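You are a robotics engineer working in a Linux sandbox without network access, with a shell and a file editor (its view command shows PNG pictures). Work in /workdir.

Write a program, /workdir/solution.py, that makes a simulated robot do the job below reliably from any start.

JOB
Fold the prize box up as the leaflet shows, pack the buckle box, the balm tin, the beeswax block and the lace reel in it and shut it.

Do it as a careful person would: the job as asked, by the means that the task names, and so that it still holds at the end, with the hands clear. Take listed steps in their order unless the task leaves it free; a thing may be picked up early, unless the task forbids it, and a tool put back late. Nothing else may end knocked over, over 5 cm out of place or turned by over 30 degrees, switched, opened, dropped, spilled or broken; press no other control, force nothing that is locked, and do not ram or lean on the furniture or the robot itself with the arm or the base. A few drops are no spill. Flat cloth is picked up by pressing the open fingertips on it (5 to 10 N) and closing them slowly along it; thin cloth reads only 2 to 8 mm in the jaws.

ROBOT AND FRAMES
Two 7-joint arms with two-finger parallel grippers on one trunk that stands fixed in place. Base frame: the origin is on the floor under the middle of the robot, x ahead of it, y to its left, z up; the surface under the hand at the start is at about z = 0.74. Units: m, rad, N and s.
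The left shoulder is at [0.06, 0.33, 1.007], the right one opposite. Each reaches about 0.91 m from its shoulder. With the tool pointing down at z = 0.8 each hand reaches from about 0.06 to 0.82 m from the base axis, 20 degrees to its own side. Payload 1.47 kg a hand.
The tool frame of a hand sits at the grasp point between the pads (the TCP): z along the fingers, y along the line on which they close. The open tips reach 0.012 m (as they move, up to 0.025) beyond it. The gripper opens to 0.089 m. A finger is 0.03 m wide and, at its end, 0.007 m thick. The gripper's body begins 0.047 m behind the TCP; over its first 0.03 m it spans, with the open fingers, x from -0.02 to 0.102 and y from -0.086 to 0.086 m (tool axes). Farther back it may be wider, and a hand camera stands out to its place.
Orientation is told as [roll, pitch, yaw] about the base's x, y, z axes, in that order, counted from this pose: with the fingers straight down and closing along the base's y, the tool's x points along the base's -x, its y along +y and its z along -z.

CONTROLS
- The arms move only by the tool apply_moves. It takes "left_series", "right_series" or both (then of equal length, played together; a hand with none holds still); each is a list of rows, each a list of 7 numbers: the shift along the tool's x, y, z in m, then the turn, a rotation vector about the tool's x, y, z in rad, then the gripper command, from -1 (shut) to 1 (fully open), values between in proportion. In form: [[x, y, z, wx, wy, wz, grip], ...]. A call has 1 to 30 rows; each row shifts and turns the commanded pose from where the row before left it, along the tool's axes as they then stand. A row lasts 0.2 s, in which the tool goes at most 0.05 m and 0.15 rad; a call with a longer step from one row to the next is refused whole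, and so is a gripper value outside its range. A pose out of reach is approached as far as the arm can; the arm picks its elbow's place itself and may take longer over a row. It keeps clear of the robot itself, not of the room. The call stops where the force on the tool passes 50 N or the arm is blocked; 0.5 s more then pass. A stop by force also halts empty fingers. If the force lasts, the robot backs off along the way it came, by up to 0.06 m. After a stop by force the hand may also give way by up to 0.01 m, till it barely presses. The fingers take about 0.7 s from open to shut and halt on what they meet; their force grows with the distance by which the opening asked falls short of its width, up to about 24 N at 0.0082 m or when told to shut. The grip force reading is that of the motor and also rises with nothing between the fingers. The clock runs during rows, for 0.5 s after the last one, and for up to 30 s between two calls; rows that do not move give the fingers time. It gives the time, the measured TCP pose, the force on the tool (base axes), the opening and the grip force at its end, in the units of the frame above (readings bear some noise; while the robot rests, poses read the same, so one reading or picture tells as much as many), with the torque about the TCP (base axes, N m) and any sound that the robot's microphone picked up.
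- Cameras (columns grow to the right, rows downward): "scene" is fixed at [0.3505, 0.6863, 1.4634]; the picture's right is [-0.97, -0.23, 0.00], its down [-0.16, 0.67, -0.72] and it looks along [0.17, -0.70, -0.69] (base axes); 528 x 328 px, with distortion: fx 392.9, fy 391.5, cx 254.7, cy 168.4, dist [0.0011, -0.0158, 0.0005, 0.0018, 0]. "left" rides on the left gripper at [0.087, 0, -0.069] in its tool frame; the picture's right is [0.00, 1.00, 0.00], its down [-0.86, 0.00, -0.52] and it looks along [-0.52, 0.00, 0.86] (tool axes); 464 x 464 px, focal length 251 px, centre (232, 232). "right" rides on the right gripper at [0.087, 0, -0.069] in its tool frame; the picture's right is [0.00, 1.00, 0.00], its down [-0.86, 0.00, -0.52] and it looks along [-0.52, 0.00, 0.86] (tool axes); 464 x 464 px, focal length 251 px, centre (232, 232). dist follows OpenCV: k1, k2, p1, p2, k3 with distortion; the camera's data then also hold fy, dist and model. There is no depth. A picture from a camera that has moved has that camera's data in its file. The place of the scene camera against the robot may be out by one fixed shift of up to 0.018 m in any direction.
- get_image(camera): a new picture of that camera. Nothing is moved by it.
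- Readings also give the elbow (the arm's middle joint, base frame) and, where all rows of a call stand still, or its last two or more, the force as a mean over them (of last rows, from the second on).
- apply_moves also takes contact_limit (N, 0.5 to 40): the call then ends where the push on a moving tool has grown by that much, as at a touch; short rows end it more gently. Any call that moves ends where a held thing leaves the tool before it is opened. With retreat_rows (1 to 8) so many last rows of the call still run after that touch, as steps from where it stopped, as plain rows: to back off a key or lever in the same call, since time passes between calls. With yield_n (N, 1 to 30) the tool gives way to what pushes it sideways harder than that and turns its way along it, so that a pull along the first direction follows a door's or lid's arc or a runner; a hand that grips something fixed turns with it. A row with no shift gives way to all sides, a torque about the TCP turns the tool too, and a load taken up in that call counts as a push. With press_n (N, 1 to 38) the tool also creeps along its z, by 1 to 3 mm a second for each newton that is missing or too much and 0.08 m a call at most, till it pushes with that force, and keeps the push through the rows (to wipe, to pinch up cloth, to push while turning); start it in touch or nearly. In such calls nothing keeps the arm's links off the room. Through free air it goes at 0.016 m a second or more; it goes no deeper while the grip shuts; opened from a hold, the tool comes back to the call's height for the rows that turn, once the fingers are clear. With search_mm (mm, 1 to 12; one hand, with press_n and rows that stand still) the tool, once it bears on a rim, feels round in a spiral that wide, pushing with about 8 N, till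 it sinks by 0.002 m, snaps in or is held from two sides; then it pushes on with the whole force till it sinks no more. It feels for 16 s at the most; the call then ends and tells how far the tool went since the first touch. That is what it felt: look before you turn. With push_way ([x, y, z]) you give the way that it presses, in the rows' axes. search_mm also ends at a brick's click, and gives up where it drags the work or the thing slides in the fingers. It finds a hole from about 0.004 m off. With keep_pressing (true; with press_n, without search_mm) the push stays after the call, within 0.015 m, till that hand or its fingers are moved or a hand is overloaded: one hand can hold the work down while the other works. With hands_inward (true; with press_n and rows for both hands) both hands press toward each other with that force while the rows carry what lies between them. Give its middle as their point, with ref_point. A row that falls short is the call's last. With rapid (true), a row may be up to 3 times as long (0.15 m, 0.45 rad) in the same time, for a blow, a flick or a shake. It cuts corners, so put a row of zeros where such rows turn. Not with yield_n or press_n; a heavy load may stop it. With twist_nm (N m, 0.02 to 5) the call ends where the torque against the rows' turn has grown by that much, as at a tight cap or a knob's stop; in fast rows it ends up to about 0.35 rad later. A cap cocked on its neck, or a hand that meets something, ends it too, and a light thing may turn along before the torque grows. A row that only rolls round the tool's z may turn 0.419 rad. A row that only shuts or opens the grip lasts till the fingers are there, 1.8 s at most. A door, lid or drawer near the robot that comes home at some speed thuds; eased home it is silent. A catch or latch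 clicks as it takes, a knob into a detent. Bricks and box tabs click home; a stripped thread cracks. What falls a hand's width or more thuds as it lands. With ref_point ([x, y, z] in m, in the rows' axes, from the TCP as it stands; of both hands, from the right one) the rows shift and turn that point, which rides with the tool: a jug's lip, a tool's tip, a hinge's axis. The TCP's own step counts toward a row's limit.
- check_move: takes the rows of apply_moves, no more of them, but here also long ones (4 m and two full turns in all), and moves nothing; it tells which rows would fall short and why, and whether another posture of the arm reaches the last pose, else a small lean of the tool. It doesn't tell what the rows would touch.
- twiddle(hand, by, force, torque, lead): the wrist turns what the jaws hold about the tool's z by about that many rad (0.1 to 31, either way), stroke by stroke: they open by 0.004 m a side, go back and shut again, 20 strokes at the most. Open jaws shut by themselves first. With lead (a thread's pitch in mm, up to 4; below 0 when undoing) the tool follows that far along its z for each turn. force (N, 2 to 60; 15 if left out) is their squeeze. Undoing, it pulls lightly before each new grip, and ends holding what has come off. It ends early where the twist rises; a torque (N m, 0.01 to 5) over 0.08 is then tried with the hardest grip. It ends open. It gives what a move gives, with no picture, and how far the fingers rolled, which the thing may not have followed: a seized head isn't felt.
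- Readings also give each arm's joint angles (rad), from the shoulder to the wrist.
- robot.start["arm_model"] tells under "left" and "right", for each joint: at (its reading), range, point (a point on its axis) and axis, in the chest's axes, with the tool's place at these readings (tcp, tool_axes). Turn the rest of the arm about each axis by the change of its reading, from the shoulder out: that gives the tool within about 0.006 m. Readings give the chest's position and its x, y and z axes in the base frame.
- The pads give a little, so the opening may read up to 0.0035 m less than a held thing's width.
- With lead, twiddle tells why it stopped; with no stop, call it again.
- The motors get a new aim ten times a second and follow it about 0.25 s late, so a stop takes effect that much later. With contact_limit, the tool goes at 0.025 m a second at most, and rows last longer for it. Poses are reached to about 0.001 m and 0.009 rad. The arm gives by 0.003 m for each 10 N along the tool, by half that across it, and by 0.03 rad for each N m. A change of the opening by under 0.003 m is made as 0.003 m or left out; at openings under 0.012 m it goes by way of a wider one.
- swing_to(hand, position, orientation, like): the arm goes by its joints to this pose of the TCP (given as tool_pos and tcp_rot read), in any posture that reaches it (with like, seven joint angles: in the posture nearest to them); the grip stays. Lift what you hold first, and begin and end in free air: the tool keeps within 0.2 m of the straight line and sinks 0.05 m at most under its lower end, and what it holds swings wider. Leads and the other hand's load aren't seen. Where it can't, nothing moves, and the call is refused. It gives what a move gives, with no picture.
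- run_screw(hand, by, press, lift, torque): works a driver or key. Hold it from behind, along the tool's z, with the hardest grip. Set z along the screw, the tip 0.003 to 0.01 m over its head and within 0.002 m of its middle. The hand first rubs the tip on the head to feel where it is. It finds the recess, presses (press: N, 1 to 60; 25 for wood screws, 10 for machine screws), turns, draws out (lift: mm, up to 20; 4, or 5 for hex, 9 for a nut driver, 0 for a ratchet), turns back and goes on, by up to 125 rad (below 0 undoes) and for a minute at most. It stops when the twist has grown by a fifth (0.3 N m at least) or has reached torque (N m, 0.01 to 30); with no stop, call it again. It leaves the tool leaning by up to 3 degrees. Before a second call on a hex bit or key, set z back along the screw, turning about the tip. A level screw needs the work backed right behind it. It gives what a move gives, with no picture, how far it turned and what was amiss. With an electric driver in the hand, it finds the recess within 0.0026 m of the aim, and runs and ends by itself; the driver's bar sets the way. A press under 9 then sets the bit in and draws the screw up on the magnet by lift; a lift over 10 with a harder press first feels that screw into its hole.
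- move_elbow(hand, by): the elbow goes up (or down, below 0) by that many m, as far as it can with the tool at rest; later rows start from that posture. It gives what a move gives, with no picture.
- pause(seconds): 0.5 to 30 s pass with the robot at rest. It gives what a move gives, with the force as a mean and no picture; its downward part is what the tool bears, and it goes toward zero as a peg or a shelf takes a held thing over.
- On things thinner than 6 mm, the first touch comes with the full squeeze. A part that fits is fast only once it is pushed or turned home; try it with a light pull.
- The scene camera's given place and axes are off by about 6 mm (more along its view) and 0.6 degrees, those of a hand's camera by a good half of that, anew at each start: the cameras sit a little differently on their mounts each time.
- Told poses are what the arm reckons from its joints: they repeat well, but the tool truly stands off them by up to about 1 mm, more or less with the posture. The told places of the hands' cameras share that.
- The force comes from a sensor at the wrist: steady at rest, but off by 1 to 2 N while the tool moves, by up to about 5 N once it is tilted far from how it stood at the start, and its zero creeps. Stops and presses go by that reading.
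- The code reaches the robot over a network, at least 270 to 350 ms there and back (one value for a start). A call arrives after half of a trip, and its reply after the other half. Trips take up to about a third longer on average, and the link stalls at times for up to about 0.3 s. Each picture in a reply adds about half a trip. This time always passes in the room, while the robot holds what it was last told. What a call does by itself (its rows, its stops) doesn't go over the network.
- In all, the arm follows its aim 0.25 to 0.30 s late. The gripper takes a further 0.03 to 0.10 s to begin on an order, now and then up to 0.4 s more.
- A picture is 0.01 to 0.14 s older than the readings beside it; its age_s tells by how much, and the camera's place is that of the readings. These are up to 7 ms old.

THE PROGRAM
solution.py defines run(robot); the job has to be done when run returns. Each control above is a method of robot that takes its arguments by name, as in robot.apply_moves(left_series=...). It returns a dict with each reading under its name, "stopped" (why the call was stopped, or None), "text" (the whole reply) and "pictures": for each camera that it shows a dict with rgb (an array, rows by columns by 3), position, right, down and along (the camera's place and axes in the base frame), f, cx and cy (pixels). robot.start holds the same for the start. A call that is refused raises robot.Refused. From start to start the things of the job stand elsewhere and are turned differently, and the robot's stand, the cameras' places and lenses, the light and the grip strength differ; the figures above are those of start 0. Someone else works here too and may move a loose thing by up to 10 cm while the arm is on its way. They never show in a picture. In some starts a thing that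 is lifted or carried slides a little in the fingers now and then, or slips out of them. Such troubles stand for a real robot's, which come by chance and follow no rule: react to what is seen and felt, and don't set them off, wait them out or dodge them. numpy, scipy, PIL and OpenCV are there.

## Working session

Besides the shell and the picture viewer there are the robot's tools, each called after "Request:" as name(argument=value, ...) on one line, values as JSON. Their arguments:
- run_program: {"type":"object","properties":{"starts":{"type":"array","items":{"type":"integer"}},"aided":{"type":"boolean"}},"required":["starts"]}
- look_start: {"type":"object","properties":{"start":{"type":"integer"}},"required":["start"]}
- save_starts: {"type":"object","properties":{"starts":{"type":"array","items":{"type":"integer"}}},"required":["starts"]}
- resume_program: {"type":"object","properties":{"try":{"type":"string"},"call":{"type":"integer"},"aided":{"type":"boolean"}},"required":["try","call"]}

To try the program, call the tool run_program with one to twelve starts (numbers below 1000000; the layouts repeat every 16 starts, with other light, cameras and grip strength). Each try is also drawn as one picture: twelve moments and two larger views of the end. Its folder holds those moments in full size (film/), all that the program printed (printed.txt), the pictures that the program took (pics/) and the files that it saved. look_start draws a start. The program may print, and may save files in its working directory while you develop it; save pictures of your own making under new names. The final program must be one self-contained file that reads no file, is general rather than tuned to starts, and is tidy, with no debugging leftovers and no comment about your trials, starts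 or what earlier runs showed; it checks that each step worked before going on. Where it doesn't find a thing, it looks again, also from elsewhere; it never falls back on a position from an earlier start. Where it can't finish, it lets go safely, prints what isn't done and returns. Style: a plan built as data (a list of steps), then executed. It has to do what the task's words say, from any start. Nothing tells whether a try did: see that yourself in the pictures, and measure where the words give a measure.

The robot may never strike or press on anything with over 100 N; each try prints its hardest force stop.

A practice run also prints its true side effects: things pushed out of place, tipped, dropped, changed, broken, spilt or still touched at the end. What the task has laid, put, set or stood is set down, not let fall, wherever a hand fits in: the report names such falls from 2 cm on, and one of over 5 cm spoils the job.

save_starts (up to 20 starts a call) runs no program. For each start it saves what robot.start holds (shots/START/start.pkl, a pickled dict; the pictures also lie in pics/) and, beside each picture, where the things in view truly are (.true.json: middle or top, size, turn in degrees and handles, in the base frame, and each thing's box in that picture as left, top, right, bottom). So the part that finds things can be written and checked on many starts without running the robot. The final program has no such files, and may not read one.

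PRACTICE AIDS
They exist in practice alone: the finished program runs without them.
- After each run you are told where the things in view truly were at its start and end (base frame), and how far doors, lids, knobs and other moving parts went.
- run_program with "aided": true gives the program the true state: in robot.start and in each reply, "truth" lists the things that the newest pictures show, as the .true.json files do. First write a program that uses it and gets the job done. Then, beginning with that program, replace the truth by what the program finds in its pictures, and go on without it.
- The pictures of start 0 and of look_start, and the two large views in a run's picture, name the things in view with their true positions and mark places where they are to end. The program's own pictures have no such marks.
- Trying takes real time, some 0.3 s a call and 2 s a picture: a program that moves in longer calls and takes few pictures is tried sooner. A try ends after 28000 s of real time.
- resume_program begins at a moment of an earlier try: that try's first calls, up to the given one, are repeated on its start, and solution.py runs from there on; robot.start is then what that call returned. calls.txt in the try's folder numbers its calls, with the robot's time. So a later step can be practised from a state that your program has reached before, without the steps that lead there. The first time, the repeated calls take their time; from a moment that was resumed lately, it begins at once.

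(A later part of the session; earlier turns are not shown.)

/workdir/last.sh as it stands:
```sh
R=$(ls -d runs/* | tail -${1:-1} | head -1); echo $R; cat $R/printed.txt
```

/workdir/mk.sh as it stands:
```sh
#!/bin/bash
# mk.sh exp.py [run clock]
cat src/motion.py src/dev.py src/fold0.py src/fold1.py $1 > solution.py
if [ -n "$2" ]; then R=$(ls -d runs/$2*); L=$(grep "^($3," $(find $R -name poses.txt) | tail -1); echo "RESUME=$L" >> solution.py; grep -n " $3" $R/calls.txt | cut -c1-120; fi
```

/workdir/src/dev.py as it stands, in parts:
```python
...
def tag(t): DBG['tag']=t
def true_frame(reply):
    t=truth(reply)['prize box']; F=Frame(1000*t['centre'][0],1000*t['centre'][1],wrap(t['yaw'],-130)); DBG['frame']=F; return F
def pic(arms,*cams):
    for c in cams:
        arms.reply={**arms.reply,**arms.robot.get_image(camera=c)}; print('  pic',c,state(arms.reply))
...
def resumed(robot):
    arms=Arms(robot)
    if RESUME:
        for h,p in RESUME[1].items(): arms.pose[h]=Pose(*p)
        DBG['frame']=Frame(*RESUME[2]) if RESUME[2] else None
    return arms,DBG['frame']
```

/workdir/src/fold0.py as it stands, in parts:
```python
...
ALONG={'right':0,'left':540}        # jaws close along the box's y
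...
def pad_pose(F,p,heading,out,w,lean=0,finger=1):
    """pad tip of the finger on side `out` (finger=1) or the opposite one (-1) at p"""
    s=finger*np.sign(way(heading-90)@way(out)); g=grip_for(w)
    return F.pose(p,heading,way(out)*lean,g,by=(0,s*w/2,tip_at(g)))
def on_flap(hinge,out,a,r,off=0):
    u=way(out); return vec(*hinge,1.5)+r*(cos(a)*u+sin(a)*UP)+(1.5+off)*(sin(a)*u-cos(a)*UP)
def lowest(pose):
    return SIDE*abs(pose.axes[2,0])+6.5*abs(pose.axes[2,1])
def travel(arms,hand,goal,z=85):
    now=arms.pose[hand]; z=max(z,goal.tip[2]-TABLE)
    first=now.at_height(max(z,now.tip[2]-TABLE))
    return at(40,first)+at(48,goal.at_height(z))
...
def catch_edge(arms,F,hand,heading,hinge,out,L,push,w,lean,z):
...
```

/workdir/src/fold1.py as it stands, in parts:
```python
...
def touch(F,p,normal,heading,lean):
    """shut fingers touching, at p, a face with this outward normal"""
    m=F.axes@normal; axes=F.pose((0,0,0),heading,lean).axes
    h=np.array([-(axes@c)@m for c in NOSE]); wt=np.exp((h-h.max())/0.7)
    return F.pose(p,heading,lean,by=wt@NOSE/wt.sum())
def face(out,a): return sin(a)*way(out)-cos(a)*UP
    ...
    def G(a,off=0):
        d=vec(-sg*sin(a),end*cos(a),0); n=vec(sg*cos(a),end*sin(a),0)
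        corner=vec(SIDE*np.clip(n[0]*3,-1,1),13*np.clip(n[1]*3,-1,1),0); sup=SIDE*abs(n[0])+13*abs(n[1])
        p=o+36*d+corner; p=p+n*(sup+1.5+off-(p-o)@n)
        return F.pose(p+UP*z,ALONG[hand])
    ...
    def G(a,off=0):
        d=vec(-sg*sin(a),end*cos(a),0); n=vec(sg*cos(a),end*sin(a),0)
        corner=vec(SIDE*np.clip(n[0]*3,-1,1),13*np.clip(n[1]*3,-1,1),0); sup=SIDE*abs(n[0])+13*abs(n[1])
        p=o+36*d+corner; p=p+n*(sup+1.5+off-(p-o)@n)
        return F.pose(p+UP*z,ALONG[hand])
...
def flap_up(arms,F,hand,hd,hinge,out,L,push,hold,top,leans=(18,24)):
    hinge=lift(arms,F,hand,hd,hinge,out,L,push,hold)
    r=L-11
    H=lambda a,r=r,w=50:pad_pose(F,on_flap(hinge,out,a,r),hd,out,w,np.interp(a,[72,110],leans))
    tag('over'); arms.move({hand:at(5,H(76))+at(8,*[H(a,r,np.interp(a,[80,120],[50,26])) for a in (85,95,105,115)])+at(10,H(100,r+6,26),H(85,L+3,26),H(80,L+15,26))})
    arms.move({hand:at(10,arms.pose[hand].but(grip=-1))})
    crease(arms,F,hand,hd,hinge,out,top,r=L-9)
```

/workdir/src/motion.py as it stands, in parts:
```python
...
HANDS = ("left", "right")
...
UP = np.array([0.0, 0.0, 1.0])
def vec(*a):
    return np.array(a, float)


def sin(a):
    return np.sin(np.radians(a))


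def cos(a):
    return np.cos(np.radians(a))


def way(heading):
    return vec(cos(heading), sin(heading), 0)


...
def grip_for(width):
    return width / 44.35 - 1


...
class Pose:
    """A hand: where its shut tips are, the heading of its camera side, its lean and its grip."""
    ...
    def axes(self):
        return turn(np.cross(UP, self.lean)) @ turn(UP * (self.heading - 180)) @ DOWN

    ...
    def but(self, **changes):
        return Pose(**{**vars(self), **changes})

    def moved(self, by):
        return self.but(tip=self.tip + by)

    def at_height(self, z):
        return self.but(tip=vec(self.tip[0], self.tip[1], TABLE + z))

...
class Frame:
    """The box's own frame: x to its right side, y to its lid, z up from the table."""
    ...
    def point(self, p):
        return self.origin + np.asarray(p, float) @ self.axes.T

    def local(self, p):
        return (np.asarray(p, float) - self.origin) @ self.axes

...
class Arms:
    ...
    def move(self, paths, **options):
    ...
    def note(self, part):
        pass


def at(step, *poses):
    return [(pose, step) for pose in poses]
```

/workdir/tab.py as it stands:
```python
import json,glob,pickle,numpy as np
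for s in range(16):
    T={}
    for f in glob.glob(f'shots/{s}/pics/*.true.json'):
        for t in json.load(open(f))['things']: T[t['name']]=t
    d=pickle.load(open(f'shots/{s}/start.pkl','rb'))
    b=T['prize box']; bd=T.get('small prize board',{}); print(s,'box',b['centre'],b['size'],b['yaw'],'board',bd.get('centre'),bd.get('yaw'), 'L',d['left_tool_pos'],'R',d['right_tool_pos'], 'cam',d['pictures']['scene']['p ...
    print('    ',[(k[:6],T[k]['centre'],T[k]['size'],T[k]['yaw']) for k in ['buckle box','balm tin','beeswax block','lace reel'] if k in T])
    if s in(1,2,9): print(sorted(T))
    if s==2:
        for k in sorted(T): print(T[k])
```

```bash
cd /workdir && sh last.sh | cut -c1-170 | head -14; python3 tab.py 2>/dev/null | cut -c1-220 | head -40
```

```text
runs/035_start11
   edge at -2.7 preload 11.8 z -1.0
over t=279.6 lF(-6.2,-1.4,14.3) R(82.6,211.7,59.9) e1.1/0.3 w26 box(-6,3,2) 0/0 RS=91 LS=90 RBE=84 LBE=82 IW=87 RW=51 
over t=280.9 lF(-6.2,-1.5,14.4) R(83.1,212.8,60.0) e1.1/0.2 box(-6,3,2) 0/0 
crease t=286.3 lF(-5.9,-1.4,14.3) R(63.9,212.1,13.8) e2.5/0.2 rF(3.5,-0.5,2.7) box(-6,3,2) 0/0 RW=153 
crease t=290.2 lF(-5.8,-1.3,14.2) rF(3.3,-0.3,2.3) box(-6,3,2) 0/0 
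   est 151.9 aim 161
crease t=291.3 lF(-5.9,-1.3,14.3) R(63.1,212.0,12.6) e2.2/0.3 rF(3.0,-0.1,2.7) box(-6,3,2) 0/0 RW=156 
crease t=295.2 lF(-5.9,-1.2,14.0) rF(3.0,-0.1,2.5) box(-6,3,2) 0/0 
   est 154.5 aim 163.2
crease t=301.1 lF(-5.7,-1.1,14.1) rF(3.0,0.1,2.3) box(-6,3,2) 0/0 
ease t=304.8 lF(-5.8,-1.2,14.2) R(111.5,212.5,70.7) e1.0/0.2 box(-6,3,2) 0/0 RW=94 
   edge at 5.7 preload 12.3 z -1.0
over t=326.6 L(-91.3,212.2,60.0) e1.1/0.3 w26 rF(4.4,-1.3,19.4) box(-3,5,2) 0/0 RFE=90 LW=52 
0 box [0.533, -0.099, 0.741] [0.183, 0.153, 0.003] -129.0 board [0.512, 0.248, 0.746] 69.0 L [0.367, 0.2817, 1.084] R [0.3768, -0.1067, 1.0643] cam [0.3505 0.6863 1.4634]
     [('buckle', [0.447, 0.219, 0.762], [0.066, 0.046, 0.02], 69.0), ('balm t', [0.55, 0.18, 0.762], [0.052, 0.052, 0.02], 69.0), ('beeswa', [0.586, 0.273, 0.761], [0.06, 0.036, 0.019], 69.0), ('lace r', [0.483, 0.313, 0
1 box [0.475, -0.101, 0.741] [0.183, 0.153, 0.003] -73.0 board None None L [0.3864, 0.2555, 1.073] R [0.4527, -0.0972, 0.979] cam [ 0.4363 -0.5856  1.4442]
     [('buckle', [0.593, 0.257, 0.762], [0.066, 0.046, 0.02], -73.0), ('balm t', [0.488, 0.224, 0.762], [0.052, 0.052, 0.02], -73.0), ('beeswa', [0.518, 0.129, 0.761], [0.06, 0.036, 0.019], -73.0), ('lace r', [0.623, 0.1
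['balm tin', 'beeswax block', 'buckle box', 'lace reel', 'prize box', 'prize box back wall', 'prize box front wall', 'prize box inner wall', 'prize box inside', 'prize box left back ear', 'prize box left front ear', 'pri
2 box [0.481, -0.193, 0.741] [0.183, 0.153, 0.003] -109.0 board [0.5, 0.147, 0.746] 73.0 L [0.411, 0.212, 1.0826] R [0.4073, -0.2197, 1.0771] cam [ 0.4173 -0.8124  1.4472]
     [('buckle', [0.438, 0.113, 0.762], [0.066, 0.046, 0.02], 73.0), ('balm t', [0.543, 0.082, 0.762], [0.052, 0.052, 0.02], 73.0), ('beeswa', [0.572, 0.177, 0.761], [0.06, 0.036, 0.019], 73.0), ('lace r', [0.467, 0.209,
['balm tin', 'beeswax block', 'buckle box', 'lace reel', 'prize box', 'prize box back wall', 'prize box front wall', 'prize box inner wall', 'prize box inside', 'prize box left front ear', 'prize box left side', 'prize b
{'name': 'balm tin', 'centre': [0.543, 0.082, 0.762], 'size': [0.052, 0.052, 0.02], 'yaw': 73.0, 'tilt': 0, 'foot_top_z': [0.752, 0.772], 'box': [141, 208, 173, 238]}
{'name': 'beeswax block', 'centre': [0.572, 0.177, 0.761], 'size': [0.06, 0.036, 0.019], 'yaw': 73.0, 'tilt': 0, 'foot_top_z': [0.752, 0.771], 'box': [194, 223, 230, 251]}
{'name': 'buckle box', 'centre': [0.438, 0.113, 0.762], 'size': [0.066, 0.046, 0.02], 'yaw': 73.0, 'tilt': 0, 'foot_top_z': [0.752, 0.772], 'box': [143, 142, 192, 186]}
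{'name': 'lace reel', 'centre': [0.467, 0.209, 0.762], 'size': [0.048, 0.048, 0.02], 'yaw': 73.0, 'tilt': 0, 'foot_top_z': [0.752, 0.772], 'box': [214, 166, 244, 199]}
{'name': 'prize box', 'centre': [0.481, -0.193, 0.741], 'size': [0.183, 0.153, 0.003], 'yaw': -109.0, 'tilt': 0, 'foot_top_z': [0.74, 0.743], 'box': [0, 146, 54, 237]}
{'name': 'prize box back wall', 'centre': [0.577, -0.226, 0.741], 'moves': 'turns', 'axis': [-0.33, -0.95, 0.0], 'pivot': [0.554, -0.218, 0.741], 'now': -0.0, 'shut_open': [90.0, 0.0], 'box': [0, 223, 54, 256]}
{'name': 'prize box front wall', 'centre': [0.386, -0.16, 0.741], 'moves': 'turns', 'axis': [0.33, 0.95, 0.0], 'pivot': [0.409, -0.168, 0.741], 'now': -0.0, 'shut_open': [90.0, 0.0], 'box': [0, 115, 53, 162]}
{'name': 'prize box inner wall', 'centre': [0.333, -0.142, 0.741], 'handles': [[0.318, -0.137, 0.741]], 'moves': 'turns', 'axis': [0.33, 0.95, 0.0], 'pivot': [0.356, -0.15, 0.741], 'now': 0.0, 'shut_open': [90.0, 0.0], '
{'name': 'prize box inside', 'top': [0.483, -0.194, 0.743], 'size': [0.156, 0.116], 'yaw': -109.0}
{'name': 'prize box left front ear', 'centre': [0.422, -0.05, 0.741], 'handles': [[0.398, -0.052, 0.741]], 'moves': 'turns', 'axis': [0.33, 0.95, 0.0], 'pivot': [0.45, -0.059, 0.741], 'now': -0.0, 'shut_open': [90.0, 0.0
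{'name': 'prize box left side', 'centre': [0.519, -0.084, 0.741], 'moves': 'turns', 'axis': [0.95, -0.33, 0.0], 'pivot': [0.511, -0.107, 0.741], 'now': 0.0, 'shut_open': [90.0, 0.0], 'box': [51, 163, 83, 243]}
{'name': 'prize box right back ear', 'centre': [0.539, -0.336, 0.741], 'handles': [[0.56, -0.339, 0.741]], 'moves': 'turns', 'axis': [-0.33, -0.95, 0.0], 'pivot': [0.512, -0.328, 0.741], 'now': 0.0, 'shut_open': [90.0, 0
{'name': 'prize box right front ear', 'centre': [0.347, -0.27, 0.741], 'handles': [[0.327, -0.258, 0.741]], 'moves': 'turns', 'axis': [0.33, 0.95, 0.0], 'pivot': [0.374, -0.28, 0.741], 'now': -0.0, 'shut_open': [90.0, 0.
{'name': 'prize box right side', 'centre': [0.443, -0.303, 0.741], 'moves': 'turns', 'axis': [-0.95, 0.33, 0.0], 'pivot': [0.452, -0.28, 0.741], 'now': 0.0, 'shut_open': [90.0, 0.0]}
{'name': 'prize box wall top', 'centre': [0.359, -0.151, 0.741], 'moves': 'turns', 'axis': [0.33, 0.95, 0.0], 'pivot': [0.363, -0.152, 0.741], 'now': -0.0, 'shut_open': [90.0, 0.0], 'box': [0, 111, 49, 130]}
{'name': 'small prize board', 'centre': [0.5, 0.147, 0.746], 'size': [0.2, 0.24, 0.012], 'yaw': 73.0, 'tilt': 0, 'foot_top_z': [0.74, 0.752], 'box': [128, 105, 273, 264]}
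3 box [0.57, -0.238, 0.741] [0.183, 0.153, 0.003] -166.0 board None None L [0.4403, 0.6786, 1.0073] R [0.478, -0.1969, 0.9917] cam [ 0.4842 -0.8227  1.5341]
     [('buckle', [0.661, 0.116, 0.762], [0.066, 0.046, 0.02], -180.0), ('balm t', [0.661, 0.226, 0.762], [0.052, 0.052, 0.02], -180.0), ('beeswa', [0.561, 0.226, 0.761], [0.06, 0.036, 0.019], -180.0), ('lace r', [0.561, 
4 box [0.524, -0.051, 0.741] [0.183, 0.153, 0.003] -161.0 board [0.622, 0.333, 0.746] -39.0 L [0.4648, 0.4412, 0.9924] R [0.3902, -0.0318, 1.0532] cam [ 0.4552 -0.5512  1.5753]
     [('buckle', [0.614, 0.404, 0.762], [0.066, 0.046, 0.02], -39.0), ('balm t', [0.546, 0.318, 0.762], [0.052, 0.052, 0.02], -39.0), ('beeswa', [0.624, 0.255, 0.761], [0.06, 0.036, 0.019], -39.0), ('lace r', [0.693, 0.3
5 box [0.469, -0.156, 0.741] [0.183, 0.153, 0.003] -111.0 board None None L [0.3986, 0.235, 1.0725] R [0.4417, -0.1388, 1.0297] cam [ 0.2527 -1.0161  1.6297]
     [('buckle', [0.633, 0.221, 0.762], [0.066, 0.046, 0.02], -136.0), ('balm t', [0.556, 0.3, 0.762], [0.052, 0.052, 0.02], -136.0), ('beeswa', [0.484, 0.23, 0.761], [0.06, 0.036, 0.019], -136.0), ('lace r', [0.561, 0.1
6 box [0.367, -0.328, 0.741] [0.183, 0.153, 0.003] -153.0 board [0.503, 0.042, 0.746] -118.0 L [0.4553, 0.0829, 0.9746] R [0.3915, -0.2468, 1.0763] cam [ 0.2194 -0.8902  1.4854]
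     [('buckle', [0.571, 0.062, 0.762], [0.066, 0.046, 0.02], -118.0), ('balm t', [0.474, 0.115, 0.762], [0.052, 0.052, 0.02], -118.0), ('beeswa', [0.427, 0.027, 0.761], [0.06, 0.036, 0.019], -118.0), ('lace r', [0.524, 
7 box [0.453, -0.13, 0.741] [0.183, 0.153, 0.003] -95.0 board [0.651, 0.191, 0.746] -164.0 L [0.467, 0.266, 0.9915] R [0.4775, -0.1076, 1.0342] cam [ 0.0964 -0.8572  1.7294]
     [('buckle', [0.713, 0.156, 0.762], [0.066, 0.046, 0.02], -164.0), ('balm t', [0.683, 0.262, 0.762], [0.052, 0.052, 0.02], -164.0), ('beeswa', [0.587, 0.235, 0.761], [0.06, 0.036, 0.019], -164.0), ('lace r', [0.616, 
8 box [0.566, -0.111, 0.741] [0.183, 0.153, 0.003] -171.0 board [0.647, 0.286, 0.746] -172.0 L [0.4698, 0.3649, 1.0005] R [0.4521, -0.0996, 0.9742] cam [ 0.5115 -0.7782  1.3549]
     [('buckle', [0.703, 0.243, 0.762], [0.066, 0.046, 0.02], -172.0), ('balm t', [0.688, 0.352, 0.762], [0.052, 0.052, 0.02], -172.0), ('beeswa', [0.589, 0.338, 0.761], [0.06, 0.036, 0.019], -172.0), ('lace r', [0.604, 
9 box [0.541, -0.157, 0.741] [0.183, 0.153, 0.003] 159.0 board None None L [0.3249, 0.6312, 0.9844] R [0.4358, -0.156, 1.0337] cam [0.3498 0.9274 1.4859]
     [('buckle', [0.742, 0.161, 0.762], [0.066, 0.046, 0.02], 126.0), ('balm t', [0.831, 0.226, 0.762], [0.052, 0.052, 0.02], 126.0), ('beeswa', [0.772, 0.307, 0.761], [0.06, 0.036, 0.019], 126.0), ('lace r', [0.683, 0.2
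['balm tin', 'beeswax block', 'buckle box', 'lace reel', 'prize box', 'prize box back wall', 'prize box front wall', 'prize box inner wall', 'prize box inside', 'prize box left side', 'prize box lid', 'prize box right ba
10 box [0.48, -0.256, 0.741] [0.183, 0.153, 0.003] -134.0 board [0.449, 0.091, 0.746] -96.0 L [0.4955, 0.1769, 0.9867] R [0.3786, -0.2661, 1.0836] cam [ 0.3273 -0.9278  1.4194]
```

View /workdir/v/all.png

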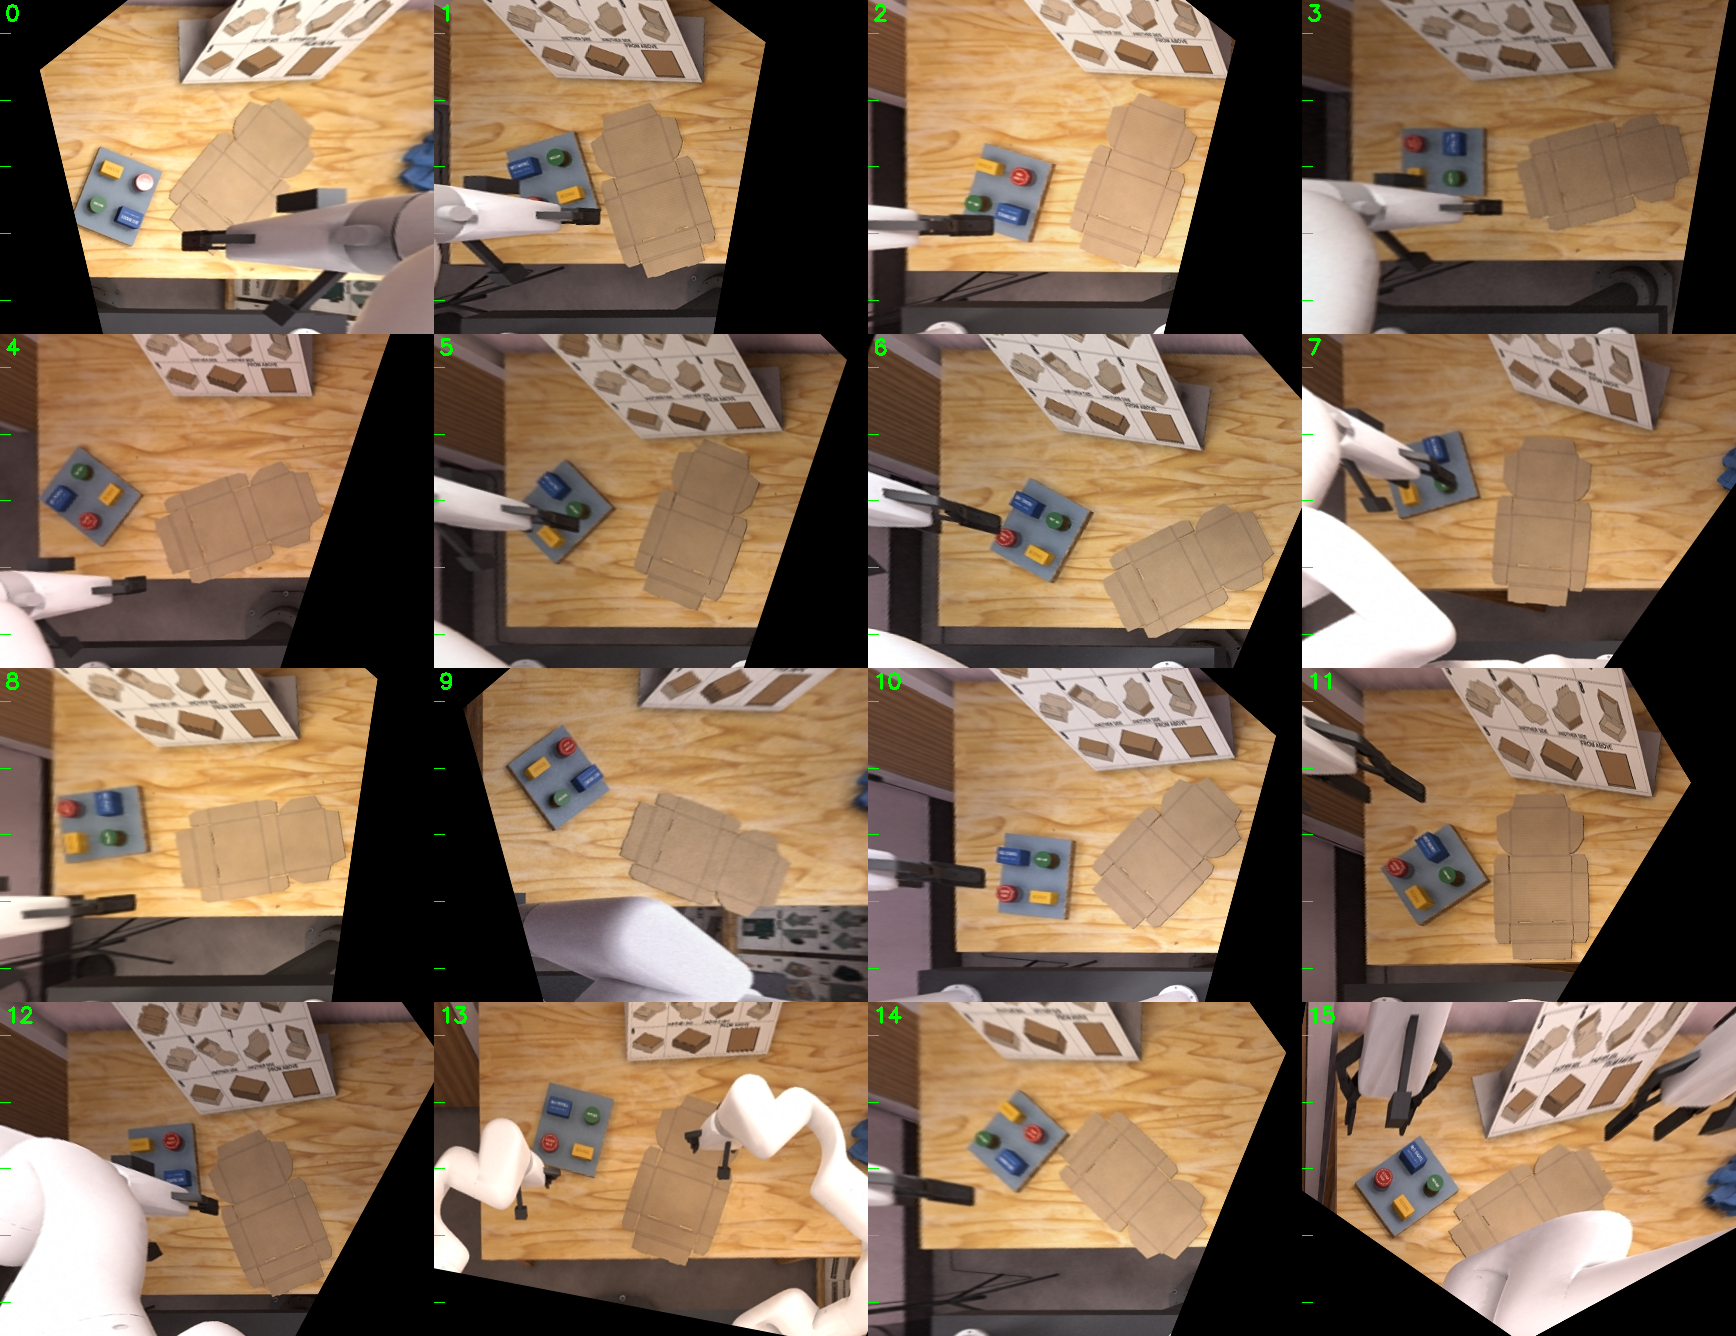

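```bash
cd /workdir && cat >> src/fold1.py <<'EOF'
def base_pose(p,heading,lean=(0,0,0),grip=-1):
    pose=Pose(p,heading,lean,grip); return pose.moved(UP*lowest(pose))
def carry(arms,path,sink=3.5):
    spots={'left':(-40,-10,3),'right':(35,185,3)}
    look={'left':(450,(0,8,0)),'right':(-90,(0,-8,0))}
    look['left']=(look['left'][0],look['left'][1])
    P=lambda h,k,dz=0:base_pose(Frame(*k).point(spots[h])+UP*dz,*look[h])
    tag('carry0'); arms.move({h:travel(arms,h,P(h,path[0]),75)+at(30,P(h,path[0],7))+at(4,P(h,path[0],-sink)) for h in HANDS})
    ks=[]
    for a,b in zip(path,path[1:]):
        a,b=vec(*a),vec(*b); n=int(np.ceil((np.hypot(*(b-a)[:2])+3.3*abs(b-a)[2])/15))
        ks+=[a+(b-a)*(i+1)/n for i in range(n)]
    tag('carry'); arms.move({h:at(20,*[P(h,k,-sink) for k in ks]) for h in HANDS})
    tag('carry1'); arms.move({h:at(4,P(h,path[-1],3))+at(25,P(h,path[-1],75)) for h in HANDS})
EOF
cat > e11.py <<'EOF'
def run(robot):
    arms,F=resumed(robot); F=true_frame(robot.start)
    carry(arms,[(*F.origin[:2],F.yaw),(420,-110,-180)])
    pic(arms,'right'); F=true_frame(arms.reply); print(F.origin,F.yaw)
    tag('apart'); arms.move({'right':travel(arms,'right',F.pose((0,300,90),180)),'left':travel(arms,'left',F.pose((0,130,90),540))})
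    flap_up(arms,F,'right',180,(0,269),90,40,14,((0,190),(0,-24),15,540),166)
    tag('apart'); arms.move({'right':travel(arms,'right',F.pose((0,250,130),180)),'left':travel(arms,'left',F.pose((0,-30,130),540))})
    pic(arms,'right')
EOF
./mk.sh e11.py 035 356.3
```

```text
135:135 356.3 s apply_moves
```

Request:
resume_program(try="runs/035_start11", call=135, aided=true)

```text
start 11: the program ran to its end; ended at 444 s after 34 calls; force stops 0; side effects: none; picture: runs/036_start11/film.png
truly, at the start (base frame, m): prize box middle [0.411, -0.125, 0.741], turned -90.0 degrees; buckle box middle [0.55, 0.165, 0.762], turned -147.0 degrees; prize box inside top [0.412, -0.125, 0.743], turned -90.0 degrees; balm tin middle [0.491, 0.258, 0.762], turned -147.0 degrees; beeswax block middle [0.406, 0.204, 0.761], turned -147.0 degrees; lace reel middle [0.466, 0.111, 0.762], turned -147.0 degrees; prize box back wall middle [0.512, -0.124, 0.741], turned to -0.0 degrees (shut 90.0, open 0.0); prize box left back ear middle [0.511, -0.008, 0.741], turned to 0.0 degrees (shut 90.0, open 0.0); prize box left side middle [0.41, -0.009, 0.741], turned to 0.0 degrees (shut 90.0, open 0.0); prize box lid middle [0.608, -0.124, 0.741], turned to 0.0 degrees (shut 90.0, open 0.0); prize box right back ear middle [0.512, -0.24, 0.741], turned to 0.0 degrees (shut 90.0, open 0.0); prize box right side middle [0.411, -0.241, 0.741], turned to 0.0 degrees (shut 90.0, open 0.0); prize box left lid wing middle [0.611, -0.018, 0.741], turned to 0.0 degrees (shut 90.0, open 0.0); prize box front wall middle [0.309, -0.125, 0.741], turned to -0.0 degrees (shut 90.0, open 0.0); prize box right lid wing middle [0.611, -0.23, 0.741], turned to 0.0 degrees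 (shut 90.0, open 0.0); small prize board middle [0.481, 0.18, 0.746], turned -147.0 degrees
truly, at the end (base frame, m): prize box middle [0.394, -0.116, 0.742], turned -158.0 degrees; buckle box middle [0.55, 0.165, 0.762], turned -147.0 degrees; prize box inside top [0.395, -0.118, 0.743], turned -158.0 degrees; beeswax block middle [0.406, 0.204, 0.761], turned -147.0 degrees; prize box wall top middle [0.367, -0.048, 0.79], turned to 91.6 degrees (shut 90.0, open 0.0); prize box lid flap middle [0.494, -0.364, 0.762], turned to 92.5 degrees (shut 90.0, open 0.0); prize box inner wall middle [0.368, -0.051, 0.766], turned to 87.5 degrees (shut 90.0, open 0.0); prize box front wall middle [0.366, -0.045, 0.766], turned to 89.4 degrees (shut 90.0, open 0.0); prize box right front ear middle [0.309, -0.071, 0.766], turned to 89.6 degrees (shut 90.0, open 0.0); prize box left front ear middle [0.425, -0.025, 0.766], turned to 89.6 degrees (shut 90.0, open 0.0); prize box right side middle [0.31, -0.15, 0.766], turned to 90.5 degrees (shut 90.0, open 0.0); prize box left side middle [0.479, -0.082, 0.766], turned to 89.4 degrees (shut 90.0, open 0.0); prize box lid middle [0.468, -0.299, 0.741], turned to 0.0 degrees (shut 90.0, open 0.0); prize box left lid wing middle [0.549, -0.27, 0.76], turned to 93.0 degrees (shut 90.0, open 0.0); prize box right lid wing middle [0.384, -0.336, 0.76], turned to 75.6 degrees (shut 90.0, open 0.0); prize box right back ear middle [0.363, -0.21, 0.766], turned to 84.1 degrees (shut 90.0, open 0.0)
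truly, parts that move: prize box back wall turns from 90 (shut) to 0 (open) degrees: -0 at the start, -0 to -0 on the way, -0 at the end; prize box left back ear turns from 90 (shut) to 0 (open) degrees: 0 at the start, 0 to 82.5 on the way, 82.3 at the end; prize box left side turns from 90 (shut) to 0 (open) degrees: 0 at the start, 0 to 90.5 on the way, 89.4 at the end; prize box lid turns from 90 (shut) to 0 (open) degrees: 0 at the start, -0.1 to 0 on the way, 0 at the end; prize box right back ear turns from 90 (shut) to 0 (open) degrees: 0 at the start, 0 to 84.3 on the way, 84.1 at the end; prize box right side turns from 90 (shut) to 0 (open) degrees: 0 at the start, 0 to 90.6 on the way, 90.5 at the end; prize box left lid wing turns from 90 (shut) to 0 (open) degrees: 0 at the start, 0 to 155.5 on the way, 93 at the end; prize box front wall turns from 90 (shut) to 0 (open) degrees: -0 at the start, -0 to 89.4 on the way, 89.4 at the end
carry0 t=361.3 L(-40.0,-10.3,4.6) e3.1/0.2 lF(-1.2,-1.1,4.5) R(35.3,186.0,5.3) e3.9/0.1 rF(0.6,-1.4,6.9) box(-0,-1,1) 0/0 LS=90 RFE=90 LFE=90 RBE=84 LBE=82 FW=89 WT=92 IW=88 RW=94 
carry t=367.0 L(-19.2,88.1,4.7) e3.2/0.5 lF(0.4,-3.4,7.2) R(174.6,19.1,5.0) e7.0/0.5 rF(-0.4,5.1,7.9) box(-1,22,1) -66/0 RW=70 
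carry1 t=369.1 L(-20.5,88.3,80.3) e0.6/0.1 R(175.2,12.7,79.9) e0.4/0.3 box(-2,21,2) -68/0 RW=76 
  pic right box(-2,21,2) -68/0
[ 393. -118.  740.] -158.0
   edge at 0.5 preload 11.1 z -1.0
over t=392.4 lF(0.7,-5.9,15.1) R(0.4,268.0,60.2) e0.6/0.4 w26 box(-2,-0,2) 0/0 RS=90 FL=53 LW=93 
over t=393.7 lF(0.7,-6.0,15.2) R(0.4,268.0,60.7) e0.8/0.3 box(-2,-0,2) 0/0 
crease t=399.7 lF(1.0,-8.3,14.2) R(-0.8,248.6,17.1) e13.7/1.4 rF(2.0,14.8,14.8) box(-2,-0,1) 0/0 FL=149 
crease t=403.5 lF(1.0,-8.4,14.7) rF(1.9,14.4,14.4) box(-2,-0,1) 0/0 
   est 147.2 aim 172
crease t=405.1 lF(1.0,-9.3,14.5) R(-1.1,247.2,16.9) e16.6/1.8 rF(3.8,18.7,17.6) box(-2,-0,1) 0/0 FL=151 
crease t=408.9 lF(1.0,-9.6,14.5) rF(3.8,18.6,17.6) box(-2,-0,1) 0/0 
   est 148.7 aim 176
crease t=410.2 lF(1.4,-10.8,14.4) R(-1.1,246.5,17.0) e19.0/2.2 rF(3.2,21.9,20.0) box(-2,-0,1) 0/0 
crease t=414.1 lF(1.2,-11.1,14.5) rF(3.0,21.2,19.6) box(-2,-0,2) 0/0 
   est 149.5 aim 180
crease t=415.4 lF(1.2,-11.2,14.4) R(-1.3,246.0,16.7) e20.4/2.4 rF(3.6,21.7,22.0) box(-2,-0,2) 0/0 
crease t=419.3 lF(1.3,-11.0,14.2) rF(3.9,21.5,22.1) box(-2,-0,2) 0/0 FL=152 
   est 149.9 aim 184
crease t=420.6 lF(1.3,-10.8,14.3) R(-1.2,245.6,16.4) e21.5/2.6 rF(5.1,21.1,25.7) box(-2,-0,2) 0/0 
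crease t=424.4 lF(1.1,-10.9,14.4) rF(5.2,21.2,26.5) box(-2,-0,2) 0/0 
   est 150.8 aim 188
crease t=425.8 lF(0.6,-8.6,13.7) R(-1.7,245.5,15.9) e22.7/3.1 rF(7.7,19.4,31.7) box(-2,-0,1) 0/0 FL=154 
crease t=429.6 lF(0.8,-9.4,14.1) rF(7.4,19.6,30.8) box(-2,-0,1) 0/0 
   est 151.9 aim 192
crease t=430.9 lF(0.6,-8.6,14.0) R(-2.0,245.6,15.3) e23.8/3.3 rF(7.0,19.0,35.3) box(-2,-0,1) 0/0 
crease t=436.8 lF(0.6,-9.0,14.2) rF(7.0,18.7,35.3) box(-2,-0,1) 0/0 
ease t=440.2 lF(0.6,-5.1,14.3) R(-0.1,296.0,70.6) e0.8/0.2 box(-2,-0,2) 0/0 FL=92 
  pic right box(-2,-1,2) 0/0
```

```bash
cd /workdir && cat >> src/fold1.py <<'EOF'
def grab_front(arms,F,hand='left',z=18):
    p=F.pose((0,-73.2,z),ALONG[hand],grip=grip_for(36))
    tag('grab0'); arms.move({hand:travel(arms,hand,p,75)+at(20,p)})
    tag('grab'); arms.move({hand:at(5,p.but(grip=grip_for(18)),p.but(grip=-1),p.but(grip=-1),p.but(grip=-1))})
def let_front(arms,hand='left'):
    p=arms.pose[hand].but(grip=grip_for(36))
    tag('let'); arms.move({hand:at(5,p,p,p)+at(25,p.at_height(75))})
def swing(arms,F,G):
    grab_front(arms,F)
    n=int(np.ceil((np.linalg.norm(G.origin-F.origin)+3*abs(G.yaw-F.yaw))/15))
    Fs=[Frame(*(F.origin+(G.origin-F.origin)*s)[:2],F.yaw+(G.yaw-F.yaw)*s) for s in np.linspace(0,1,n+1)[1:]]
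    tag('swing'); arms.move({'left':at(25,*[f.pose((0,-73.2,18.5),540) for f in Fs])})
    let_front(arms)
def e_(a): return vec(0,cos(a),sin(a))
def on_lid(b,l,r,off=0,y0=76.5): return vec(0,y0,1.5)+49.5*e_(b)+r*e_(b+l)+(1.5+off)*face(90,b+l)
def lid_lift(arms,F):
    hand='right'; hd=180; out=90; L=194
    P=lambda p,w=58,ln=8:pad_pose(F,p,hd,out,w,ln)
    start=P(vec(0,76.5+L+7,-1))
    tag('approach'); arms.move({hand:travel(arms,hand,start)+at(30,start.moved(UP*7))+at(3,start)})
    hinge,pre=catch_edge(arms,F,hand,hd,(0,76.5),out,L,6,58,8,-1)
    y0=hinge[1]
    for ks in (((2,2),(5,4),(9,6),(14,8),(20,8)),((30,8),(40,8),(50,8),(60,8))):
        tag('raise'); arms.move({hand:at(8,*[P(on_lid(b,l,144.5-pre,0,y0)-UP*2.5,58,np.interp(b,[20,60],[8,16])) for b,l in ks])})
    for ks in (((70,6),(80,6),(88,6)),((91,12),(92,18),(92,24))):
        tag('stand'); arms.move({hand:at(10,*[P(on_lid(b,l,130),58,16) for b,l in ks])})
    arms.reply=arms.robot.pause(seconds=4); arms.note({})
    tag('back'); arms.move({hand:at(15,*[P(on_lid(b,l,130),58,16) for b,l in ((85,10),(70,8),(55,8),(45,8))])})
    tag('back'); arms.move({hand:at(25,arms.pose[hand].at_height(215))})
EOF
cat > e11.py <<'EOF'
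def crease(arms,F,hand,heading,hinge,out,top,r=38,start=42):
    C=lambda a,r=r,off=0:touch(F,on_flap(hinge,out,a,r,off),face(out,a),heading,way(out)*np.interp(a,[90,160],[22,8]))
    first=C(start,r,6)
    tag('crease0'); arms.move({hand:travel(arms,hand,first,62)+at(20,first)})
    tag('crease'); arms.move({hand:at(10,*[C(a) for a in np.linspace(start+10,140,8)])+at(3,C(top+6))})
    arms.reply=arms.robot.pause(seconds=5); arms.note({})
    tag('ease'); arms.move({hand:at(12,*[C(a) for a in np.linspace(top,80,7)[1:]])+at(20,C(70,r,6),C(70,r,6).at_height(70))})
def run(robot):
    arms,F=resumed(robot); F=true_frame(robot.start)
    tag('apart'); arms.move({'right':travel(arms,'right',F.pose((200,250,150),180)),'left':travel(arms,'left',F.pose((0,-73,90),540))})
    swing(arms,F,Frame(420,-110,-180))
    pic(arms,'right'); F=true_frame(arms.reply); print(F.origin,F.yaw)
    tag('apart'); arms.move({'right':travel(arms,'right',F.pose((0,300,90),180)),'left':travel(arms,'left',F.pose((0,130,90),540))})
    flap_up(arms,F,'right',180,(0,269),90,40,14,((0,190),(0,-24),15,540),146)
    pic(arms,'right'); F=true_frame(arms.reply); print(F.origin,F.yaw)
    grab_front(arms,F)
    lid_lift(arms,F)
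    let_front(arms)
    pic(arms,'right','left')
EOF
./mk.sh e11.py 035 356.3
```

```text
135:135 356.3 s apply_moves
```

Request:
resume_program(try="runs/035_start11", call=135, aided=true)

```text
start 11: the program crashed; ended at 439 s after 33 calls; force stops 0; side effects: prize box front is still touched; prize box inner is still touched; picture: runs/037_start11/film.png
truly, at the start (base frame, m): prize box middle [0.411, -0.125, 0.741], turned -90.0 degrees; buckle box middle [0.55, 0.165, 0.762], turned -147.0 degrees; prize box inside top [0.412, -0.125, 0.743], turned -90.0 degrees; balm tin middle [0.491, 0.258, 0.762], turned -147.0 degrees; beeswax block middle [0.406, 0.204, 0.761], turned -147.0 degrees; lace reel middle [0.466, 0.111, 0.762], turned -147.0 degrees; prize box back wall middle [0.512, -0.124, 0.741], turned to -0.0 degrees (shut 90.0, open 0.0); prize box left back ear middle [0.511, -0.008, 0.741], turned to 0.0 degrees (shut 90.0, open 0.0); prize box left side middle [0.41, -0.009, 0.741], turned to 0.0 degrees (shut 90.0, open 0.0); prize box lid middle [0.608, -0.124, 0.741], turned to 0.0 degrees (shut 90.0, open 0.0); prize box right back ear middle [0.512, -0.24, 0.741], turned to 0.0 degrees (shut 90.0, open 0.0); prize box right side middle [0.411, -0.241, 0.741], turned to 0.0 degrees (shut 90.0, open 0.0); prize box left lid wing middle [0.611, -0.018, 0.741], turned to 0.0 degrees (shut 90.0, open 0.0); prize box front wall middle [0.309, -0.125, 0.741], turned to -0.0 degrees (shut 90.0, open 0.0); prize box right lid wing middle [0.611, -0.23, 0.741], turned to 0.0 degrees (shut 90.0, open 0.0); small prize board middle [0.481, 0.18, 0.746], turned -147.0 degrees
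truly, at the end (base frame, m): prize box middle [0.422, -0.111, 0.742], turned -180.0 degrees; buckle box middle [0.55, 0.165, 0.762], turned -147.0 degrees; prize box inside top [0.422, -0.113, 0.743], turned -180.0 degrees; balm tin middle [0.491, 0.258, 0.762], turned -147.0 degrees; beeswax block middle [0.406, 0.204, 0.761], turned -147.0 degrees; lace reel middle [0.466, 0.111, 0.762], turned -147.0 degrees; prize box wall top middle [0.422, -0.037, 0.791], turned to 91.1 degrees (shut 90.0, open 0.0); prize box inner wall middle [0.422, -0.041, 0.766], turned to 89.5 degrees (shut 90.0, open 0.0); prize box front wall middle [0.422, -0.034, 0.766], turned to 89.6 degrees (shut 90.0, open 0.0); prize box left front ear middle [0.484, -0.037, 0.766], turned to 89.6 degrees (shut 90.0, open 0.0); prize box left side middle [0.513, -0.111, 0.766], turned to 90.5 degrees (shut 90.0, open 0.0); prize box right side middle [0.331, -0.111, 0.766], turned to 90.5 degrees (shut 90.0, open 0.0); prize box right back ear middle [0.359, -0.187, 0.766], turned to 84.1 degrees (shut 90.0, open 0.0); prize box left back ear middle [0.486, -0.187, 0.766], turned to 82.4 degrees (shut 90.0, open 0.0); prize box back wall middle [0.422, -0.212, 0.742], turned to -0.3 degrees (shut 90.0, open 0.0); small prize board middle [0.481, 0.18, 0.746], turned -147.0 degrees
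truly, parts that move: prize box back wall turns from 90 (shut) to 0 (open) degrees: -0 at the start, -0.3 to 13.8 on the way, -0.3 at the end; prize box left back ear turns from 90 (shut) to 0 (open) degrees: 0 at the start, 0 to 82.5 on the way, 82.4 at the end; prize box left side turns from 90 (shut) to 0 (open) degrees: 0 at the start, 0 to 90.5 on the way, 90.5 at the end; prize box lid turns from 90 (shut) to 0 (open) degrees: 0 at the start, 0 to 14.4 on the way, 8 at the end; prize box right back ear turns from 90 (shut) to 0 (open) degrees: 0 at the start, 0 to 84.3 on the way, 84.1 at the end; prize box right side turns from 90 (shut) to 0 (open) degrees: 0 at the start, 0 to 90.5 on the way, 90.5 at the end; prize box left lid wing turns from 90 (shut) to 0 (open) degrees: 0 at the start, 0 to 93.1 on the way, 92.9 at the end; prize box front wall turns from 90 (shut) to 0 (open) degrees: -0 at the start, -0 to 90 on the way, 89.6 at the end
grab0 t=365.0 L(0.2,-72.6,18.8) e1.0/0.2 w36 box(-0,-2,2) 0/0 RS=90 LS=90 RBE=84 LBE=82 FW=89 WT=92 RW=94 
grab t=367.1 L(-0.1,-72.9,17.8) e0.4/0.2 box(0,0,2) 0/0 
swing t=372.4 L(-83.3,47.9,18.3) e0.2/0.2 box(-10,48,2) -90/0 LW=93 
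let t=374.7 L(-83.5,46.8,74.8) e1.2/0.2 w36 box(-10,48,2) -90/0 
  pic right box(-10,48,2) -90/0
[ 420. -110.  740.] -180.0
   edge at 0.8 preload 9.7 z -0.5
over t=397.8 lF(1.2,-6.4,16.2) R(0.1,268.9,60.5) e0.7/0.3 w26 box(-3,0,2) 0/0 FL=54 
over t=399.3 lF(1.3,-6.3,16.1) R(0.1,268.8,60.6) e0.5/0.3 box(-3,0,2) 0/0 
crease t=404.5 lF(0.9,-5.8,15.9) R(-0.2,250.1,17.9) e1.8/0.2 rF(1.0,2.9,1.4) box(-3,0,2) 0/0 FL=146 
crease t=410.4 lF(0.9,-5.5,15.8) rF(0.4,1.2,2.2) box(-3,0,2) 0/0 
ease t=413.3 lF(0.8,-5.5,15.7) R(0.4,297.3,71.1) e1.2/0.2 box(-3,0,2) 0/0 FL=86 
  pic right box(-3,0,2) 0/0
[ 423. -110.  740.] -180.0
grab0 t=417.2 L(-0.3,-73.3,18.3) e0.4/0.2 w36 box(1,-1,2) 0/0 
grab t=419.3 L(0.1,-73.2,18.4) e0.4/0.2 box(1,-0,2) 0/0 
   edge at -0.5 preload 3.7 z -0.8
raise t=429.4 lF(1.2,-4.0,1.9) R(-0.2,220.1,81.8) e1.9/0.1 w59 rF(0.2,4.1,0.5) box(1,-1,2) 0/0 BW=14 LID=14 
raise t=434.3 R(0.2,126.6,176.7) e0.7/0.3 w58 box(1,1,2) 0/0 BW=-0 LID=8 
stand t=437.2 R(-0.7,41.5,184.9) e0.8/0.4 w58 box(1,1,2) 0/0 
stand t=438.9 R(0.3,19.7,183.0) e31.2/0.3 w58 box(1,1,2) 0/0 right hand out of reach, approached as far as the arm can: row 4 (row 4: the arm would meet the other arm; short by 0.008 m and 0.0 rad)
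Traceback (most recent call last):
  File "solution.py", line 517, in run
    lid_lift(arms,F)
    ~~~~~~~~^^^^^^^^
  File "solution.py", line 497, in lid_lift
    tag('stand'); arms.move({hand:at(10,*[P(on_lid(b,l,130),58,16) for b,l in ks])})
                  ~~~~~~~~~^^^^^^^^^^^^^^^^^^^^^^^^^^^^^^^^^^^^^^^^^^^^^^^^^^^^^^^^^
  File "solution.py", line 178, in move
    raise Trouble("the " + short[0] + " hand did not reach its place")
<run_path>.Trouble: the right hand did not reach its place
```

```bash
cd /workdir && cat >> src/fold1.py <<'EOF'
def lid_lift(arms,F,top=50):
    hand='right'; hd=180
    def G(b,grip=-1,up=0):
        tilt=0.45*b; a=90+tilt
        return F.pose(vec(0,76.5,1.5)+192.5*e_(b)+(13+up)*e_(a),hd,(0,-tilt,0),grip)
    wide=grip_for(34)
    tag('grab0'); arms.move({hand:travel(arms,hand,G(0,wide),70)+at(20,G(0,wide))})
    tag('grab'); arms.move({hand:at(5,G(0,grip_for(12)),G(0),G(0),G(0))})
    for bs in ((5,10,15,20),(30,40,top)):
        tag('raise'); arms.move({hand:at(12,*[G(b) for b in bs])})
    arms.reply=arms.robot.pause(seconds=2); arms.note({})
    tag('lower'); arms.move({hand:at(15,G(40),G(28))+at(5,*[G(28,wide)]*3)+at(20,G(28,wide,50))})
    tag('shut'); arms.move({hand:at(5,G(28,-1,50))})
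def push_pose(F,b,l,off=0,r=120):
    a=b+l; lean=np.interp(a,[100,170],[25,12])
    if a<65: return F.pose(on_lid(b,l,144.5)+vec(0,off,0),180,(0,lean,0),by=(0,13,-23))
    return touch(F,on_lid(b,l,r,off),face(90,a),180,(0,lean,0))
def lid_stand(arms,F):
    hand='right'
    first=push_pose(F,22,0,15)
    tag('behind'); arms.move({hand:travel(arms,hand,first,150)+at(25,first)})
    for ks in (((25,2),(35,3),(45,4),(55,5)),((65,6),(75,7),(85,8)),((91,12),(92,20),(92,27))):
        tag('stand'); arms.move({hand:at(12,*[push_pose(F,*k) for k in ks])})
    arms.reply=arms.robot.pause(seconds=4); arms.note({})
    tag('back'); arms.move({hand:at(18,*[push_pose(F,*k) for k in ((85,18),(70,14),(55,12),(45,10))])+at(25,push_pose(F,45,10,10).at_height(215))})
EOF
cat > e12.py <<'EOF'
def run(robot):
    arms,F=resumed(robot)
    p=F.pose((0,13,0),180); print(F.local(p.tip+p.axes@vec(0,13,0)))
    lid_lift(arms,F)
    lid_stand(arms,F)
    let_front(arms)
    pic(arms,'right','left')
EOF
./mk.sh e12.py 037 419.3; python3 - <<'EOF'
import sys; sys.path.insert(0,'/workdir')
exec(open('/workdir/src/motion.py').read())
F=Frame(420,-110,-180); p=F.pose((0,0,0),180); print(F.local(p.tip+p.axes@vec(0,13,0)))
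EOF
```

```text
160:160 419.3 s apply_moves
[1.59204084e-15 1.30000000e+01 0.00000000e+00]
```

```bash
cd /workdir && sed -i 's/by=(0,13,-23)/by=(0,-13,-23)/' src/fold1.py && sed -i '/p=F.pose((0,13,0)/d' e12.py && ./mk.sh e12.py 037 419.3
```

```text
160:160 419.3 s apply_moves
```

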